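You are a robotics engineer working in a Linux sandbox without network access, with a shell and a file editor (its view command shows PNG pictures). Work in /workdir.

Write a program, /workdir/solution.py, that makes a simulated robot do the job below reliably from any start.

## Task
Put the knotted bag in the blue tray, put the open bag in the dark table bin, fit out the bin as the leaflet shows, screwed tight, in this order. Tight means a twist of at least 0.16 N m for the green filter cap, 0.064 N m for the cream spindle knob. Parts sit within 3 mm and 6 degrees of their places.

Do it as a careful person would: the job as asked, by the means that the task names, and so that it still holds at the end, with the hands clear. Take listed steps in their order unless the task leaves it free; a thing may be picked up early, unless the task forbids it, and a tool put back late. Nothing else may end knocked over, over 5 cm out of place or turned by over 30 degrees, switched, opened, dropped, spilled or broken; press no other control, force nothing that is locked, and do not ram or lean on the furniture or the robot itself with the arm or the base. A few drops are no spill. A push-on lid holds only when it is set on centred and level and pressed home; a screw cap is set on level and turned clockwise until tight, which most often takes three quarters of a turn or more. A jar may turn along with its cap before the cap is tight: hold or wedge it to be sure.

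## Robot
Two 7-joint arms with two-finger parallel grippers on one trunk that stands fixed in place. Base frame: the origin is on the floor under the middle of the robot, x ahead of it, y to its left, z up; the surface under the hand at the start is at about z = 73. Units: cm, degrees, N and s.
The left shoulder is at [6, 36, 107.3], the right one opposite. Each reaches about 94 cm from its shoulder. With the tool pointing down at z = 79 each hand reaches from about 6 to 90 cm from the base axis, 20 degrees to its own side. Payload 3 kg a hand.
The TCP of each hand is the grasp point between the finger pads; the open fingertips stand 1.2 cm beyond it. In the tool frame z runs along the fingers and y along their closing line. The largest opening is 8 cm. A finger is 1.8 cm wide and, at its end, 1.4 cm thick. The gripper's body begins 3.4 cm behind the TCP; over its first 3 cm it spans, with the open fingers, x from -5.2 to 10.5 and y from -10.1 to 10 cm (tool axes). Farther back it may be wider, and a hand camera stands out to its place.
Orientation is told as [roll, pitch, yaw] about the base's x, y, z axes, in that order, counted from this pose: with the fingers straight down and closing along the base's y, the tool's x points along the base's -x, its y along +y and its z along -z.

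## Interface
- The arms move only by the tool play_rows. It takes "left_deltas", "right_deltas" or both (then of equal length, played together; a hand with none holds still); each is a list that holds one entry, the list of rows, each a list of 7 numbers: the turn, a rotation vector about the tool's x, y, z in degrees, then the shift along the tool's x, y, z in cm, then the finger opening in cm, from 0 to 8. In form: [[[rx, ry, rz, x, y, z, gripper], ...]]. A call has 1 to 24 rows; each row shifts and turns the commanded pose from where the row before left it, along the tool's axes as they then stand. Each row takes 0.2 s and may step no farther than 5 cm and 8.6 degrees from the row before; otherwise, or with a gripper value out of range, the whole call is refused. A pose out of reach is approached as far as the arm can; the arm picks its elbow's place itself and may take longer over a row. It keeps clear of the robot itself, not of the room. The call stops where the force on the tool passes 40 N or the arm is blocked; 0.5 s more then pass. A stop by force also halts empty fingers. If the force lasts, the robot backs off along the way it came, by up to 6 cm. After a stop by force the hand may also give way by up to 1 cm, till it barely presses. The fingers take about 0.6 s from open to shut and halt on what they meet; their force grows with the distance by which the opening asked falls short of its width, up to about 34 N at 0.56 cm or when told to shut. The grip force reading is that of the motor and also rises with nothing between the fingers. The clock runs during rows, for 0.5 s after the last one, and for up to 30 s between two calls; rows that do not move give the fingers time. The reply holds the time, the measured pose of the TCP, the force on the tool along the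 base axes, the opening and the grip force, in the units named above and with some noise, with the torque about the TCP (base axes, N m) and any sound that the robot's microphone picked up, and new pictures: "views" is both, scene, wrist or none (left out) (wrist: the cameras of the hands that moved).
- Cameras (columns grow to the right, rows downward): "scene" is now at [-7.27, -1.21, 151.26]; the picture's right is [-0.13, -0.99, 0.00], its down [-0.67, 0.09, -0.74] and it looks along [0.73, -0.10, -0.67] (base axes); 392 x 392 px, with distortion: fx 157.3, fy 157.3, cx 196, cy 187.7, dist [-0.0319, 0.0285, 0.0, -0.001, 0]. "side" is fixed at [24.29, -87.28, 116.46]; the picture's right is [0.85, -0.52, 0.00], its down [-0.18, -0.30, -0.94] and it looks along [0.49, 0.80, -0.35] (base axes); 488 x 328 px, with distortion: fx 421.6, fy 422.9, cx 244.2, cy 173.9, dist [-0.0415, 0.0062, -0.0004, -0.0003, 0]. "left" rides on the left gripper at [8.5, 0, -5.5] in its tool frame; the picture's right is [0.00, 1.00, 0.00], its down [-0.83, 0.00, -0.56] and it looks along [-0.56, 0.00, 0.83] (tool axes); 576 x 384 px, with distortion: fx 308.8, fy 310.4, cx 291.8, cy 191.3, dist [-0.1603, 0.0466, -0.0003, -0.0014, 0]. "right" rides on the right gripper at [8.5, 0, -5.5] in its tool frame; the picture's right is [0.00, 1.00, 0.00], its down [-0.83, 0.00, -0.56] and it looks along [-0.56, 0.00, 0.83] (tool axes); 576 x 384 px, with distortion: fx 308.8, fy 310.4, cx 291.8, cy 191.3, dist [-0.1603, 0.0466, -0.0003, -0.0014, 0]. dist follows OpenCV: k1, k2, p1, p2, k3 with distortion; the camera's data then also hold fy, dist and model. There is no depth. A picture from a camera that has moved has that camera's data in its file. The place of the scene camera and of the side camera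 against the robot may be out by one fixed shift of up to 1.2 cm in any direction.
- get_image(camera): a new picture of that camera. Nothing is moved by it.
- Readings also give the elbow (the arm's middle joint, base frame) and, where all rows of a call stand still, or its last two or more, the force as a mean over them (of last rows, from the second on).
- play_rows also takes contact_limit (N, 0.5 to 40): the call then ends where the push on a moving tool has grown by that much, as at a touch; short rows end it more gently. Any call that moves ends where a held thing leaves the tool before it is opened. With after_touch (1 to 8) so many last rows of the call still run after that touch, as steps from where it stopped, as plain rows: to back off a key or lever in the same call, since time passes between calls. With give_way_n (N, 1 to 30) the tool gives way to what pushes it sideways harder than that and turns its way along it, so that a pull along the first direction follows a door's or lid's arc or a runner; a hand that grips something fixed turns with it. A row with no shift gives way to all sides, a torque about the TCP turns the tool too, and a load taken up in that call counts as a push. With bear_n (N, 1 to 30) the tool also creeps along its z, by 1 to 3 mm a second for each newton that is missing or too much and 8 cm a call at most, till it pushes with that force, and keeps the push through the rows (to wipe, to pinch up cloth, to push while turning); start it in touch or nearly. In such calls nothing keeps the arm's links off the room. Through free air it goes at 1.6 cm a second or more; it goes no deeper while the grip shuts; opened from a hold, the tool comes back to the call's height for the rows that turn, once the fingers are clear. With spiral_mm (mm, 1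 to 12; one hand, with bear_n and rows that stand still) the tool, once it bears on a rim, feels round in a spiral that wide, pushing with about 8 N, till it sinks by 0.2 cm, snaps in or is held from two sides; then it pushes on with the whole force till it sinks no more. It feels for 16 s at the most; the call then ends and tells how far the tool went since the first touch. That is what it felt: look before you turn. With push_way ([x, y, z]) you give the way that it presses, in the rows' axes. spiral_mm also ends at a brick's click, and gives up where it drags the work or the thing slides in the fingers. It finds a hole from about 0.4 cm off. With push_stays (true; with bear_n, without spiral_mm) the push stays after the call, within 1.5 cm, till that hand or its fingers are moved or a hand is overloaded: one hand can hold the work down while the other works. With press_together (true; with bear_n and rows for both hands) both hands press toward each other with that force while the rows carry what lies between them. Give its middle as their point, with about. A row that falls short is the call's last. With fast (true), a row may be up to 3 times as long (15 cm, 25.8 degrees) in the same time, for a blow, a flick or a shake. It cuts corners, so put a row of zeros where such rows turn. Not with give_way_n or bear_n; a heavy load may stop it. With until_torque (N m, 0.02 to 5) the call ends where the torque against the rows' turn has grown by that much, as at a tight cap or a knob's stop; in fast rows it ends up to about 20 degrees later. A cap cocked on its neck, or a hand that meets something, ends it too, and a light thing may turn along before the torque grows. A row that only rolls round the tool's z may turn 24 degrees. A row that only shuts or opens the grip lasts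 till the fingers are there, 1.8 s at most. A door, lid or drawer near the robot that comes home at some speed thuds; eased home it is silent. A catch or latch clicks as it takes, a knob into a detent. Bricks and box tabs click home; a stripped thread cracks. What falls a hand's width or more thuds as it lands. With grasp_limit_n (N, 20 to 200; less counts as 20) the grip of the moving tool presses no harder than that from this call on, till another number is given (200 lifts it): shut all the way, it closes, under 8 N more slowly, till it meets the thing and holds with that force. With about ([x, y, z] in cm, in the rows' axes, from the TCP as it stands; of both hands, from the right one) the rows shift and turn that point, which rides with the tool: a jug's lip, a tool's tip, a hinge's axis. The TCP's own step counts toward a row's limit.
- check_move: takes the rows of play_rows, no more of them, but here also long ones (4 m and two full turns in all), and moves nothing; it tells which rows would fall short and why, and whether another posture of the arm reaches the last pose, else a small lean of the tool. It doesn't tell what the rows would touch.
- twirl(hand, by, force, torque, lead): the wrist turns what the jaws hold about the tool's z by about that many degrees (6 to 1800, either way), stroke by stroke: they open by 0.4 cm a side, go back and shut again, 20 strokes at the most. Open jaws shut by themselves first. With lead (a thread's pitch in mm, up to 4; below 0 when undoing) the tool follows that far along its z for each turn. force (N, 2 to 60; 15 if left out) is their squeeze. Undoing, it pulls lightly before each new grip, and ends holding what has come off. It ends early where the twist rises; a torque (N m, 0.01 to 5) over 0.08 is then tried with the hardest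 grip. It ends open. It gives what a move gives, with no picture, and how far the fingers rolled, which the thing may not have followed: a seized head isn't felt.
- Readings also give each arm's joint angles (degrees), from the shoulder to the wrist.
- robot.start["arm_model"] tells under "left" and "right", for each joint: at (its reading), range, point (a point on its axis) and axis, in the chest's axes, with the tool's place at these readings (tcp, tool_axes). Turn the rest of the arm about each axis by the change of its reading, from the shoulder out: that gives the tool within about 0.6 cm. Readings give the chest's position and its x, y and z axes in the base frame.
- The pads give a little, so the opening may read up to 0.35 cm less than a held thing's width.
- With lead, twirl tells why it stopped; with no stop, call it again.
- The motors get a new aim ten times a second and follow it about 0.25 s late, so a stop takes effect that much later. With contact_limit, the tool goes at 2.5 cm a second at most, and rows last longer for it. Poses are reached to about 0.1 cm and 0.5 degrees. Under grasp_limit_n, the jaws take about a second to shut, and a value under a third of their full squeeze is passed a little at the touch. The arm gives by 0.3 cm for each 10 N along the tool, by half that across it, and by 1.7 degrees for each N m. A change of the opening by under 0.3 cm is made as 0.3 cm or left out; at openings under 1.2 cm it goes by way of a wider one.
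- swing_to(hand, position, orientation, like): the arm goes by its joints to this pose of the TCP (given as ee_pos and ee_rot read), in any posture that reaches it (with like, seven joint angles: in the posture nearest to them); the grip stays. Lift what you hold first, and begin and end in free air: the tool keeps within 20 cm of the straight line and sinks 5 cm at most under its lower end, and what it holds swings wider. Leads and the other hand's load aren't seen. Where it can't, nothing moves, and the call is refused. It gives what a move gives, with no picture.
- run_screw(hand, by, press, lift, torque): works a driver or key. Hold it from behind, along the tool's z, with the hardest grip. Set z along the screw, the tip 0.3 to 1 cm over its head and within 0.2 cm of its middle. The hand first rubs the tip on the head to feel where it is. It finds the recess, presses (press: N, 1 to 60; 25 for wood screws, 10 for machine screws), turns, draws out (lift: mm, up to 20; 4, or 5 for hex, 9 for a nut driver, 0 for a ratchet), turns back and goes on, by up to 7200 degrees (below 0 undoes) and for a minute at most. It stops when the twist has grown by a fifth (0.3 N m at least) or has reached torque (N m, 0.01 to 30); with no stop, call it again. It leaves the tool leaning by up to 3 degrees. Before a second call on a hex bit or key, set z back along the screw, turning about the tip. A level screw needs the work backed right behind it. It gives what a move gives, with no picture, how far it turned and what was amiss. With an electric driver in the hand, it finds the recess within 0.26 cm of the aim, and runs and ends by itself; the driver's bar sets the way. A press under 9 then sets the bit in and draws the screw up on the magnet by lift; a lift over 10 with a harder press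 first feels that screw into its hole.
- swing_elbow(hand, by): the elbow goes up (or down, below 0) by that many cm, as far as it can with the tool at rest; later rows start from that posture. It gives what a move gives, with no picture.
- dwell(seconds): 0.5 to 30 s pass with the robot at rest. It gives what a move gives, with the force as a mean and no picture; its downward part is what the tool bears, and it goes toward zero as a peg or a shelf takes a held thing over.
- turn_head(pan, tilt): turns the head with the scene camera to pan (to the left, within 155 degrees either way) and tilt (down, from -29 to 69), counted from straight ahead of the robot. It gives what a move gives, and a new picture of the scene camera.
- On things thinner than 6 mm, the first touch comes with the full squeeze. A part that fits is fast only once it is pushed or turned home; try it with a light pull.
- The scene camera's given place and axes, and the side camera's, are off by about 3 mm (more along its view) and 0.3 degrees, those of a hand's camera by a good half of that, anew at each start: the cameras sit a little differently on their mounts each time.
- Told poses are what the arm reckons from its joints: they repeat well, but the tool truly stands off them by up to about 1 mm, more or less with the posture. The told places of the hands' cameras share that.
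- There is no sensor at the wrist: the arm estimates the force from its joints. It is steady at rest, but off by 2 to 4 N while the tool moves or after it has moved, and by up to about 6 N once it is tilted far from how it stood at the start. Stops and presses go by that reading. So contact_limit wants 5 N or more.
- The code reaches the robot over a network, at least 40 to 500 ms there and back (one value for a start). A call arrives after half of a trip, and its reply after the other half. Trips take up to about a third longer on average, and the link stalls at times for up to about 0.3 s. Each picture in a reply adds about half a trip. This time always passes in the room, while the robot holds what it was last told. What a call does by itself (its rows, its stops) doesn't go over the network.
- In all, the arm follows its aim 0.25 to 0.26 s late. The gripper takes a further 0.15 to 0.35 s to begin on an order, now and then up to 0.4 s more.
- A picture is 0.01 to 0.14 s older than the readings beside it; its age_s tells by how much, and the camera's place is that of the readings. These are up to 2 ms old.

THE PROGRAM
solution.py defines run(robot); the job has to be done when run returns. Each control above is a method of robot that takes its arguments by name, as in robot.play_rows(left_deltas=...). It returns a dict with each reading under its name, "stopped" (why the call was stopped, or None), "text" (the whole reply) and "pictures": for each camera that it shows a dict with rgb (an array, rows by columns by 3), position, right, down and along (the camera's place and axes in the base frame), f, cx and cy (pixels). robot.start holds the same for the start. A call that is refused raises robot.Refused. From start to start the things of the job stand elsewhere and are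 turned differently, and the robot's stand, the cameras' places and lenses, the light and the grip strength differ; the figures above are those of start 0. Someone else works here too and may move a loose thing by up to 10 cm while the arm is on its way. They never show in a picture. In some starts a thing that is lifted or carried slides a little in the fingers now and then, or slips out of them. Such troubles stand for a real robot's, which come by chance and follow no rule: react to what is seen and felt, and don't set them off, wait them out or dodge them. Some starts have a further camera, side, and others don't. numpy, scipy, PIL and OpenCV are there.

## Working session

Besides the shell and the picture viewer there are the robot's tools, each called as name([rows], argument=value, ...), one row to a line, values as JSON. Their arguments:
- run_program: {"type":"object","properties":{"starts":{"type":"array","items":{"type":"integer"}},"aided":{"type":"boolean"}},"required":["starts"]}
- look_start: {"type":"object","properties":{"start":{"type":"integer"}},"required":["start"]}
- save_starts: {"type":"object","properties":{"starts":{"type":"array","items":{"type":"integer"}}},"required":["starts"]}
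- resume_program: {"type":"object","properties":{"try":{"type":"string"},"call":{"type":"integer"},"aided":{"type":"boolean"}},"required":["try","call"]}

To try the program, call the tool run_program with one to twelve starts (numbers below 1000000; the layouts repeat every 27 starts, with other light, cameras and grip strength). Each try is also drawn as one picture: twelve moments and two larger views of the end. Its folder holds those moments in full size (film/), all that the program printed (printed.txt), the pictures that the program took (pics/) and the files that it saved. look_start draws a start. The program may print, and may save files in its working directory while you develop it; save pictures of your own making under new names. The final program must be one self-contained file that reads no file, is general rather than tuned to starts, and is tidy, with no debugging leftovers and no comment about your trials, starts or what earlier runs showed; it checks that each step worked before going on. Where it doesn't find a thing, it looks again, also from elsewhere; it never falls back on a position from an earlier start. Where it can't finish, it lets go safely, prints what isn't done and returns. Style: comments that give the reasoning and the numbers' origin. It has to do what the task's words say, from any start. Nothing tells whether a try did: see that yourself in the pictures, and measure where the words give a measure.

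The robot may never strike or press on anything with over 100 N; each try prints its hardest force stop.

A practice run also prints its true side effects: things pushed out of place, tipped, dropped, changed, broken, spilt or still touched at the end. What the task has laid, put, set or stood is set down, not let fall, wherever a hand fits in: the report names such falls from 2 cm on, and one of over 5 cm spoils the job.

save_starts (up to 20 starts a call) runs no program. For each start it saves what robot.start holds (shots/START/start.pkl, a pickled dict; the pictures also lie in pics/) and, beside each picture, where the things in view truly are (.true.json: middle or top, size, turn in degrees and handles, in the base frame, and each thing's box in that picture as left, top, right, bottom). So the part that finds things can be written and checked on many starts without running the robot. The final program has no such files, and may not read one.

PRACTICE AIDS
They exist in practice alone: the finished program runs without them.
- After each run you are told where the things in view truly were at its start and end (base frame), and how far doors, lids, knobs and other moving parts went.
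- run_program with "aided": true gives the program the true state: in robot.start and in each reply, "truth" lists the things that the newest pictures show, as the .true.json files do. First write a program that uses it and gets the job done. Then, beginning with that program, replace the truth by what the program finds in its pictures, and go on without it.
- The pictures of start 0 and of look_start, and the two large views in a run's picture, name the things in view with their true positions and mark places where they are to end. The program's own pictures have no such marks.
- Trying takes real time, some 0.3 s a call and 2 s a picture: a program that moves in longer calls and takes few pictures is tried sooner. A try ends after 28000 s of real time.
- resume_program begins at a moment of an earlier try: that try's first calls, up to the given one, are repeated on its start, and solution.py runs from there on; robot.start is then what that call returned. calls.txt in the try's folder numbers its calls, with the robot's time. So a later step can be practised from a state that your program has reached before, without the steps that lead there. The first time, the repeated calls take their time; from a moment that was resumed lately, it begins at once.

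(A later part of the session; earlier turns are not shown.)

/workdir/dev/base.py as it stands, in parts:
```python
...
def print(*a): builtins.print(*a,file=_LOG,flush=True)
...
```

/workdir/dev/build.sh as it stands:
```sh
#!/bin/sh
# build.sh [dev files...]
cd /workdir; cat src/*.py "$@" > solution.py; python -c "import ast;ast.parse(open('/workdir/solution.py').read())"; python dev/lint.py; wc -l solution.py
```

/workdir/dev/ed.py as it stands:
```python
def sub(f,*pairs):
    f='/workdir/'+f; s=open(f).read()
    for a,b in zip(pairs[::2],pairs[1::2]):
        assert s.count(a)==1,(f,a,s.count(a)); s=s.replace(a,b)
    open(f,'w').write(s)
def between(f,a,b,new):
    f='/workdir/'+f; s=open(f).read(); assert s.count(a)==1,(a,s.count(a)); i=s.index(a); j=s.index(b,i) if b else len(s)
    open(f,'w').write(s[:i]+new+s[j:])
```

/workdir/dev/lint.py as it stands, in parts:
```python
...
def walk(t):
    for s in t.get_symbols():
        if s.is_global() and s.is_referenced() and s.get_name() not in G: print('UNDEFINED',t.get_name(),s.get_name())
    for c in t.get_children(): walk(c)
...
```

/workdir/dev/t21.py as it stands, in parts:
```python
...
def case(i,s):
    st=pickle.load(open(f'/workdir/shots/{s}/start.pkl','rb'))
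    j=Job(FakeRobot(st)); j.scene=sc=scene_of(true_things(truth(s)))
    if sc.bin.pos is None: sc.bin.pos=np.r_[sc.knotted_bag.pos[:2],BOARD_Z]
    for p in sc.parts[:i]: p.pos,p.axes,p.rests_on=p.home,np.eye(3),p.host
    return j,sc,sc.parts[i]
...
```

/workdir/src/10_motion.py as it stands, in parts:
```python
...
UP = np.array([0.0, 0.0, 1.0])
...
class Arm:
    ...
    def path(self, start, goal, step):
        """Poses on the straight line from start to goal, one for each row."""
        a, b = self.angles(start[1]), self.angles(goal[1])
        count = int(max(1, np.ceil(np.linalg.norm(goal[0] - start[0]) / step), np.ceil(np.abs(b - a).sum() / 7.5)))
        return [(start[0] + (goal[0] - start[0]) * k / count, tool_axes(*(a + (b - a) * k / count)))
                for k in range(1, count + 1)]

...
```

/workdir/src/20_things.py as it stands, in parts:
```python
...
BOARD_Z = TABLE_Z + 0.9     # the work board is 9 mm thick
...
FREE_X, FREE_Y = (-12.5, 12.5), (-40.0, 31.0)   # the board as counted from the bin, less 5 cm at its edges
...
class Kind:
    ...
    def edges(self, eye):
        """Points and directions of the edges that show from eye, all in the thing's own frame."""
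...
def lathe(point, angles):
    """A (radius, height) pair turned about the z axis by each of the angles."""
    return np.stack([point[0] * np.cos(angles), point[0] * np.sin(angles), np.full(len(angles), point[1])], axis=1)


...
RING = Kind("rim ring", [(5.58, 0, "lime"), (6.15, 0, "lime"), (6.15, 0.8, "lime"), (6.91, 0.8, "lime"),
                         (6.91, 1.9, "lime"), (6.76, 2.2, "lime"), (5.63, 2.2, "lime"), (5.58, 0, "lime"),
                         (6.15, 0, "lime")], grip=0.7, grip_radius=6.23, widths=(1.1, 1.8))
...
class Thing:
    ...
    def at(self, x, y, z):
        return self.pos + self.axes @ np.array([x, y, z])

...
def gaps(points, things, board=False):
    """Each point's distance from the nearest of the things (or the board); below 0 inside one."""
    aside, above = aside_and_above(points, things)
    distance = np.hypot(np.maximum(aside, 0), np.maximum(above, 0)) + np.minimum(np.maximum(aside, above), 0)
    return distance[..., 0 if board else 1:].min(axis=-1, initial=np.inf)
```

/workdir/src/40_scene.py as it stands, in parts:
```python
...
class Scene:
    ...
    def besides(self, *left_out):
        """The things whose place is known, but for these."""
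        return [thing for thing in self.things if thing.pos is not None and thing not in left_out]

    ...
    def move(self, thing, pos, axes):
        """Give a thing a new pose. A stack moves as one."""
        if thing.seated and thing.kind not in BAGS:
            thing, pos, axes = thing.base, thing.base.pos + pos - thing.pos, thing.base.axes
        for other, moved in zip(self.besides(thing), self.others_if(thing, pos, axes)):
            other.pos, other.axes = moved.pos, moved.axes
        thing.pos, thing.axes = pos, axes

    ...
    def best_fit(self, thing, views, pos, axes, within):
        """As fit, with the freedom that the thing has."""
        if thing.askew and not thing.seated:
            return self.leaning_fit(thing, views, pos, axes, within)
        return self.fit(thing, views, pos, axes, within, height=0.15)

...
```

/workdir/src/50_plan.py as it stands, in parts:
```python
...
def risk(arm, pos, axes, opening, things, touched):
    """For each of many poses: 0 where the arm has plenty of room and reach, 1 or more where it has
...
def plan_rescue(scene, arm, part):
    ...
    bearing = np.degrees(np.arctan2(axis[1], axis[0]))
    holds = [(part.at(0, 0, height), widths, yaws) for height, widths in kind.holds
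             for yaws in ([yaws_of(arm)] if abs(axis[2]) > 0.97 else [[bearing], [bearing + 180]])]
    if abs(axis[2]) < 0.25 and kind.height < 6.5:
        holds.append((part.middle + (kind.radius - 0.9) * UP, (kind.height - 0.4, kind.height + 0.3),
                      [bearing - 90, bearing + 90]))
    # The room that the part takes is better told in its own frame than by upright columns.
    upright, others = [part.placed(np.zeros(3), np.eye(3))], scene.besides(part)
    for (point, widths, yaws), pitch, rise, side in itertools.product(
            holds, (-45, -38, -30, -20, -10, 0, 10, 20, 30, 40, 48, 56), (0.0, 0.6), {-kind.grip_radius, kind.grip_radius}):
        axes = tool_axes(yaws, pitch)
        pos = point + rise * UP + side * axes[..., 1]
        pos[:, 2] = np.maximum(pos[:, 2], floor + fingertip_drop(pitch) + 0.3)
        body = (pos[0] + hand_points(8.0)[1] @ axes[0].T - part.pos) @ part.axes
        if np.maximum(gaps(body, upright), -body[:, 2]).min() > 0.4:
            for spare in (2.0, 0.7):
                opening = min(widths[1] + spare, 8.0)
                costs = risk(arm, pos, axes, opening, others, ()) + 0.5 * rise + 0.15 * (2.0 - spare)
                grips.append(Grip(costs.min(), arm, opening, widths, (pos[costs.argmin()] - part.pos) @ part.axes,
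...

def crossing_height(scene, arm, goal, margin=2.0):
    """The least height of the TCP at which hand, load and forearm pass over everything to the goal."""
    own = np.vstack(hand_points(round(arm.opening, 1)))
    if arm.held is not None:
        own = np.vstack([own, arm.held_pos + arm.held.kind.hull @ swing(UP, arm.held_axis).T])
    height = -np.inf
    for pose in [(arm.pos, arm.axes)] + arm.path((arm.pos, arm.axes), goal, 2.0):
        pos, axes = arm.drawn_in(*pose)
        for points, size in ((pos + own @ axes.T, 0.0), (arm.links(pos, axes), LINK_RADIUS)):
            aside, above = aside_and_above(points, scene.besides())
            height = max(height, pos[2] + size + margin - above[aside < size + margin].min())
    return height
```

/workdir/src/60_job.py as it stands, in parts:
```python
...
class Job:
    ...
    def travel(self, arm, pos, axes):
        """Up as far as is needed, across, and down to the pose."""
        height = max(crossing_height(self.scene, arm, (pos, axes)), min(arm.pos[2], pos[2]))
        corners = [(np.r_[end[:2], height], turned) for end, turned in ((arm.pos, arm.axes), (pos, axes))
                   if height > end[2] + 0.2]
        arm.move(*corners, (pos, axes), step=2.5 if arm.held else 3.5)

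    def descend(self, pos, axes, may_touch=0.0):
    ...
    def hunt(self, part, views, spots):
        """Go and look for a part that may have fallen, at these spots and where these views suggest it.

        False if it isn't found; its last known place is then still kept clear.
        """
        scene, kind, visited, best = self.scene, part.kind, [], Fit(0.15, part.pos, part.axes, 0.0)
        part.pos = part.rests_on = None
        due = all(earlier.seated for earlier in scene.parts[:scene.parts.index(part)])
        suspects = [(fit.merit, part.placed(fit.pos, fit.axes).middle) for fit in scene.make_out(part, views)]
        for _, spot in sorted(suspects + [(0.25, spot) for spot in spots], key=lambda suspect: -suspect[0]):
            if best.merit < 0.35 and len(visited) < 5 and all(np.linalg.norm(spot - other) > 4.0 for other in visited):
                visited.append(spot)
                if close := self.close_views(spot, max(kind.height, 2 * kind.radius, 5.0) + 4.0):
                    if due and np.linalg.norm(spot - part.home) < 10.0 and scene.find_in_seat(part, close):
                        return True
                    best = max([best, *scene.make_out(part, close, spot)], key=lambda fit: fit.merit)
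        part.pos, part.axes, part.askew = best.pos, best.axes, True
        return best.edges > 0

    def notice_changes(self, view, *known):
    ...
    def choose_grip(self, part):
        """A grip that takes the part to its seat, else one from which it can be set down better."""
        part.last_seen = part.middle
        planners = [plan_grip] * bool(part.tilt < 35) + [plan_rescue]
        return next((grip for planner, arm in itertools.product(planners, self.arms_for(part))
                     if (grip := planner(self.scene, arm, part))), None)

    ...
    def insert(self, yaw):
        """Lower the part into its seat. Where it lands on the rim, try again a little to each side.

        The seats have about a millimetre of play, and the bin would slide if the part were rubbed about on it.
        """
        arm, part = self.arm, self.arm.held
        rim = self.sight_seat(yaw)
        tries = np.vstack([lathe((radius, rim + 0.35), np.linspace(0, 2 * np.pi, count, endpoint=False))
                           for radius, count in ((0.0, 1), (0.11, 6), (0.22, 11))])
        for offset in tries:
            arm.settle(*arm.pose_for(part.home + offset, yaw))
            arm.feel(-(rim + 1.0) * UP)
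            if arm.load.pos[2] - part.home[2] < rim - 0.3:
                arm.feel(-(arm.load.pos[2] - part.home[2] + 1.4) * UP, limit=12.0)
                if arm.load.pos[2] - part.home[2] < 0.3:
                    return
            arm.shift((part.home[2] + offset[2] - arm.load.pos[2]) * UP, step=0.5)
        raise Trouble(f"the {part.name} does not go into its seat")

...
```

```bash
cd /workdir/dev && ls ../runs/*/views.pkl | wc -l; cat > /tmp/e.py <<'EOF'
exec(open('/workdir/dev/ed.py').read())
sub('src/40_scene.py',
'''        """As fit, with the freedom that the thing has."""
        if thing.askew and not thing.seated:
''','''        """As fit, with the freedom that the thing has. The lean of a small one can't be told from one side."""
        if thing.askew and not thing.seated and thing.kind.radius + thing.kind.height > 6.0:
''')
sub('src/60_job.py',
'''        part.pos, part.axes, part.askew = best.pos, best.axes, True
        return best.edges > 0
''','''        part.pos, part.axes = best.pos, best.axes
        part.askew = kind is RING or part.tilt > 4
        if best.edges and not part.askew:
            part.pos, part.axes = part.middle - kind.height / 2 * UP, np.eye(3)
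        return best.edges > 0
''',
'''        height = max(crossing_height(self.scene, arm, (pos, axes)), min(arm.pos[2], pos[2]))
        corners = [(np.r_[end[:2], height], turned) for end, turned in ((arm.pos, arm.axes), (pos, axes))
                   if height > end[2] + 0.2]
        arm.move(*corners, (pos, axes), step=2.5 if arm.held else 3.5)
''','''        corners = plan_way_in(self.scene, arm) if arm.held else []
        start, goal = corners[-1] if corners else (arm.pos, arm.axes), (pos, axes)
        height = max(crossing_height(self.scene, arm, start, goal), min(start[0][2], pos[2]))
        corners += [(np.r_[end[:2], height], turned) for end, turned in (start, goal) if height > end[2] + 0.2]
        arm.move(*corners, goal, step=2.5 if arm.held else 3.5)
''',
"for radius, count in ((0.0, 1), (0.11, 6), (0.22, 11))])","for radius, count in ((0.0, 1), (0.11, 6), (0.22, 11), (0.33, 16))])")
sub('src/50_plan.py',
'''def crossing_height(scene, arm, goal, margin=2.0):
    """The least height of the TCP at which hand, load and forearm pass over everything to the goal."""
''','''def plan_way_in(scene, arm):
    """The poses that take a small part, just gripped, low over the board and away from its edges.

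    The table ends there, and a part that came loose high over the edge could roll off it.
    """
    load, others = arm.load, scene.besides()
    body = load.pos + load.kind.hull @ load.axes.T
    lift = (BOARD_Z + 1.5 - body[:, 2].min()) * UP
    if load.kind.radius > 3 or lift[2] < 1.0:
        return []
    lengths = np.arange(0.0, 16.0)[:, None]
    shifts = lift + lengths[..., None] * lathe((1.0, 0.0), np.radians(np.arange(0, 360, 15)))
    risks = risk(arm, arm.pos + shifts, np.broadcast_to(arm.axes, (*shifts.shape, 3)), arm.width, others, ())
    room = gaps(body + shifts[..., None, :], others).min(axis=-1)
    free = np.logical_and.accumulate((risks < risks[0] + 0.2) & (room > np.minimum(room[0] - 0.1, 1.5)))
    x, y, _ = np.moveaxis((load.middle + shifts - scene.bin.pos) @ scene.bin.axes, -1, 0)
    inside = np.minimum(np.minimum(x - FREE_X[0], FREE_X[1] - x), np.minimum(y - FREE_Y[0], FREE_Y[1] - y))
    gains = np.where(free, np.minimum(inside, 8.0) - 0.2 * lengths, -np.inf)
    best = np.unravel_index(gains.argmax(), gains.shape)
    return [(arm.pos + shift, arm.axes) for shift in (lift, shifts[best])] if best[0] else []


def crossing_height(scene, arm, start, goal, margin=2.0):
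    """The least height of the TCP at which hand, load and forearm pass over everything from start to goal."""
''',
"    for pose in [(arm.pos, arm.axes)] + arm.path((arm.pos, arm.axes), goal, 2.0):","    for pose in [start] + arm.path(start, goal, 2.0):",
'''    for (point, widths, yaws), pitch, rise, side in itertools.product(
            holds, (-45, -38, -30, -20, -10, 0, 10, 20, 30, 40, 48, 56), (0.0, 0.6), {-kind.grip_radius, kind.grip_radius}):
''','''    pitches, sides = (-45, -38, -30, -20, -10, 0, 10, 20, 30, 40, 48, 56), {-kind.grip_radius, kind.grip_radius}
    for (point, widths, yaws), pitch, rise, side in itertools.product(holds, pitches, (0.0, 0.6, 1.1), sides):
''')
EOF
python /tmp/e.py; cat > t31.py <<'EOF'
from t21 import *
from multiprocessing import Pool
def one(s):
    o=f'{s}:'; G=[]
    for i in range(4,12):
        j,sc,p=case(i,s)
        if p.pos is None: continue
        g=j.choose_grip(p); a=g.arm; a.pos,a.axes=p.at(*g.pos),g.axes; a.width=np.mean(g.widths); a.held,a.held_pos,a.held_axis=p,-g.pos@g.axes,g.axes[2]
        q=p.pos; p.pos=None; t=time.time(); c=plan_way_in(sc,a); d=c[-1][0]-a.pos if c else np.zeros(3)
        e=lambda q:min(q[0]-sc.bin.pos[0]+17.5,q[1]-sc.bin.pos[1]+45)
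        o+=f' {p.name[-4:]} {e(q):.0f}>{e(q+d):.0f}'; G.append((e(q),e(q+d)))
    return o+f' {time.time()-t:.2f}s',G
R=Pool(2).map(one,range(27)); print('\n'.join(r[0] for r in R[:14])); G=np.vstack([r[1] for r in R]); print((G<6).mean(0),(G<10).mean(0))
EOF
python t31.py
```

```text
46
0: lter 5>13  cap 7>9 roll 20>20 roll 14>14 knob 27>19 knob 2>3 rush 2>14 ttle 6>13 0.14s
1: lter 6>13  cap 7>8 roll 2>10 roll 11>13 knob 18>18 knob 13>13 rush 2>12 ttle 6>13 0.14s
2: lter 2>13  cap 2>2 roll 26>28 roll 14>14 knob 3>6 knob 13>13 rush 2>13 ttle 6>13 0.19s
3: lter 2>10  cap 7>9 roll 26>26 roll 13>14 knob 2>11 knob 15>15 rush 6>13 ttle 6>13 0.17s
4: lter 10>12  cap 7>9 roll 1>12 roll 14>14 knob 16>16 knob 13>13 rush 1>12 ttle 6>13 0.24s
5: lter 3>7  cap 7>7 roll 20>20 roll 14>14 knob 10>14 knob 13>13 rush 2>11 ttle 8>13 0.20s
6: lter 18>18  cap 7>9 roll 2>9 roll 14>14 knob 13>13 knob 1>8 rush 1>8 ttle 9>13 0.15s
7: lter 4>8  cap 7>8 roll 26>27 roll 14>14 knob 13>13 knob 13>13 rush 1>12 ttle 8>13 0.14s
8: lter 27>27  cap 7>9 roll 3>7 roll 14>14 knob 1>6 knob 0>2 rush 7>13 ttle 6>13 0.18s
9: lter 6>7  cap 7>8 roll 20>20 roll 14>14 knob 8>13 knob 13>13 rush 1>12 ttle 9>13 0.13s
10: lter 2>12  cap 7>12 roll 20>20 roll 11>13 knob 7>8 knob 15>15 rush 6>13 ttle 5>13 0.13s
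11: lter 6>7  cap 7>12 roll 7>13 roll 14>14 knob 3>5 knob 0>4 rush 2>14 ttle 6>13 0.13s
12: lter 14>14  cap 7>9 roll 2>13 roll 14>14 knob 0>3 knob 13>13 rush 6>13 ttle 6>13 0.15s
13: lter 4>9  cap 7>9 roll 3>7 roll 14>14 knob 13>13 knob 0>12 rush 6>10 ttle 13>13 0.21s
[0.44 0.08] [0.64 0.28]
```

```bash
cd /workdir && cat dev/lint.py; sh dev/build.sh; awk 'length>120{print FILENAME":"FNR": "$0}' src/*.py; python - <<'EOF'
import ast,re
s=open('/workdir/solution.py').read(); t=ast.parse(s)
names=set()
for n in ast.walk(t):
    if isinstance(n,(ast.FunctionDef,ast.ClassDef)): names.add(n.name)
    if isinstance(n,ast.Name) and isinstance(n.ctx,ast.Store): names.add(n.id)
    if isinstance(n,ast.Attribute) and isinstance(n.ctx,ast.Store): names.add(n.attr)
    if isinstance(n,ast.arg): names.add(n.arg)
print([n for n in names if len(re.findall(r'\b'+n+r'\b',s))<2])
for f in ast.walk(t):
    if isinstance(f,ast.FunctionDef):
        st={n.id for n in ast.walk(f) if isinstance(n,ast.Name) and isinstance(n.ctx,ast.Store)}|{a.arg for a in f.args.args}
        ld={n.id for n in ast.walk(f) if isinstance(n,ast.Name) and isinstance(n.ctx,ast.Load)}
        if st-ld-{'_','self'}: print(f.name,st-ld-{'_','self'})
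EOF
```

```text
import ast,builtins,collections,symtable,sys
src=open('/workdir/solution.py').read(); T=ast.parse(src); D=collections.defaultdict(list)
for n in ast.walk(T):
    if isinstance(n,ast.FunctionDef): D[n.name].append(n)
for n in ast.walk(T):
    if isinstance(n,ast.Call):
        name=getattr(n.func,'attr',getattr(n.func,'id',None))
        if name in D and not name.startswith('_') and not (isinstance(n.func,ast.Attribute) and ast.unparse(n.func.value) in('np','cv2')):
            ok=False
            for d in D[name]:
                a=[x.arg for x in d.args.args if x.arg!='self']; kw=[k.arg for k in n.keywords if k.arg]
                star=any(isinstance(x,ast.Starred) for x in n.args); need=a[len(n.args):len(a)-len(d.args.defaults)]
                ok|=bool((d.args.kwarg or all(k in a[len(n.args):]+[x.arg for x in d.args.kwonlyargs] for k in kw)) and (d.args.vararg or len(n.args)<=len(a)) and (star or all(x in kw for x in need)))
            if not ok: print('BAD CALL',n.lineno,ast.unparse(n)[:100])
top=symtable.symtable(src,'s','exec'); G={s.get_name() for s in top.get_symbols() if s.is_assigned() or s.is_imported()}|set(dir(builtins))
def walk(t):
    for s in t.get_symbols():
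        if s.is_global() and s.is_referenced() and s.get_name() not in G: print('UNDEFINED',t.get_name(),s.get_name())
    for c in t.get_children(): walk(c)
walk(top)
attrs={n.attr for n in ast.walk(T) if isinstance(n,ast.Attribute) and isinstance(n.ctx,ast.Store)}|set(D)
for n in ast.walk(T):
    if isinstance(n,ast.Attribute) and ast.unparse(n.value).split('.')[-1] in('self','arm','scene','part','thing','kind','view') and n.attr not in attrs: print('NO ATTR',n.lineno,ast.unparse(n))
1650 solution.py
src/20_things.py:94:         root = np.sqrt(np.maximum(half ** 2 - square * (outward ** 2 * (start[..., :2] ** 2).sum(axis=-1) - rest ** 2), 0))
src/40_scene.py:150:         if or_search and merit < 0.2 and not thing.rests_on and self.search(thing, views, max(fit.merit + 0.15, merit, 0.1)):
src/40_scene.py:162:         part.pos, part.axes, part.rests_on = np.r_[fit.pos[:2], part.home[2]] if bag else part.home, np.eye(3), part.host
src/50_plan.py:75:             put = np.where((np.abs(yaws - first + 1) < YAW_STEP / 2) & (first > last), 40.0 / (first - last + 1), np.inf)
[]
```

```bash
cd /workdir && ls && ls runs | tail -5 && wc -l src/*.py && awk 'length > 120 {print FILENAME": "FNR": "$0}' src/*.py
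```

```text
dev
pics
runs
shots
solution.py
src
start0
v
024_start152
024_start156
024_start157
024_start160
024_start161
   22 src/00_head.py
  222 src/10_motion.py
  296 src/20_things.py
  234 src/30_vision.py
  174 src/40_scene.py
  229 src/50_plan.py
  473 src/60_job.py
 1650 total
src/20_things.py: 94:         root = np.sqrt(np.maximum(half ** 2 - square * (outward ** 2 * (start[..., :2] ** 2).sum(axis=-1) - rest ** 2), 0))
src/40_scene.py: 150:         if or_search and merit < 0.2 and not thing.rests_on and self.search(thing, views, max(fit.merit + 0.15, merit, 0.1)):
src/40_scene.py: 162:         part.pos, part.axes, part.rests_on = np.r_[fit.pos[:2], part.home[2]] if bag else part.home, np.eye(3), part.host
src/50_plan.py: 75:             put = np.where((np.abs(yaws - first + 1) < YAW_STEP / 2) & (first > last), 40.0 / (first - last + 1), np.inf)
```

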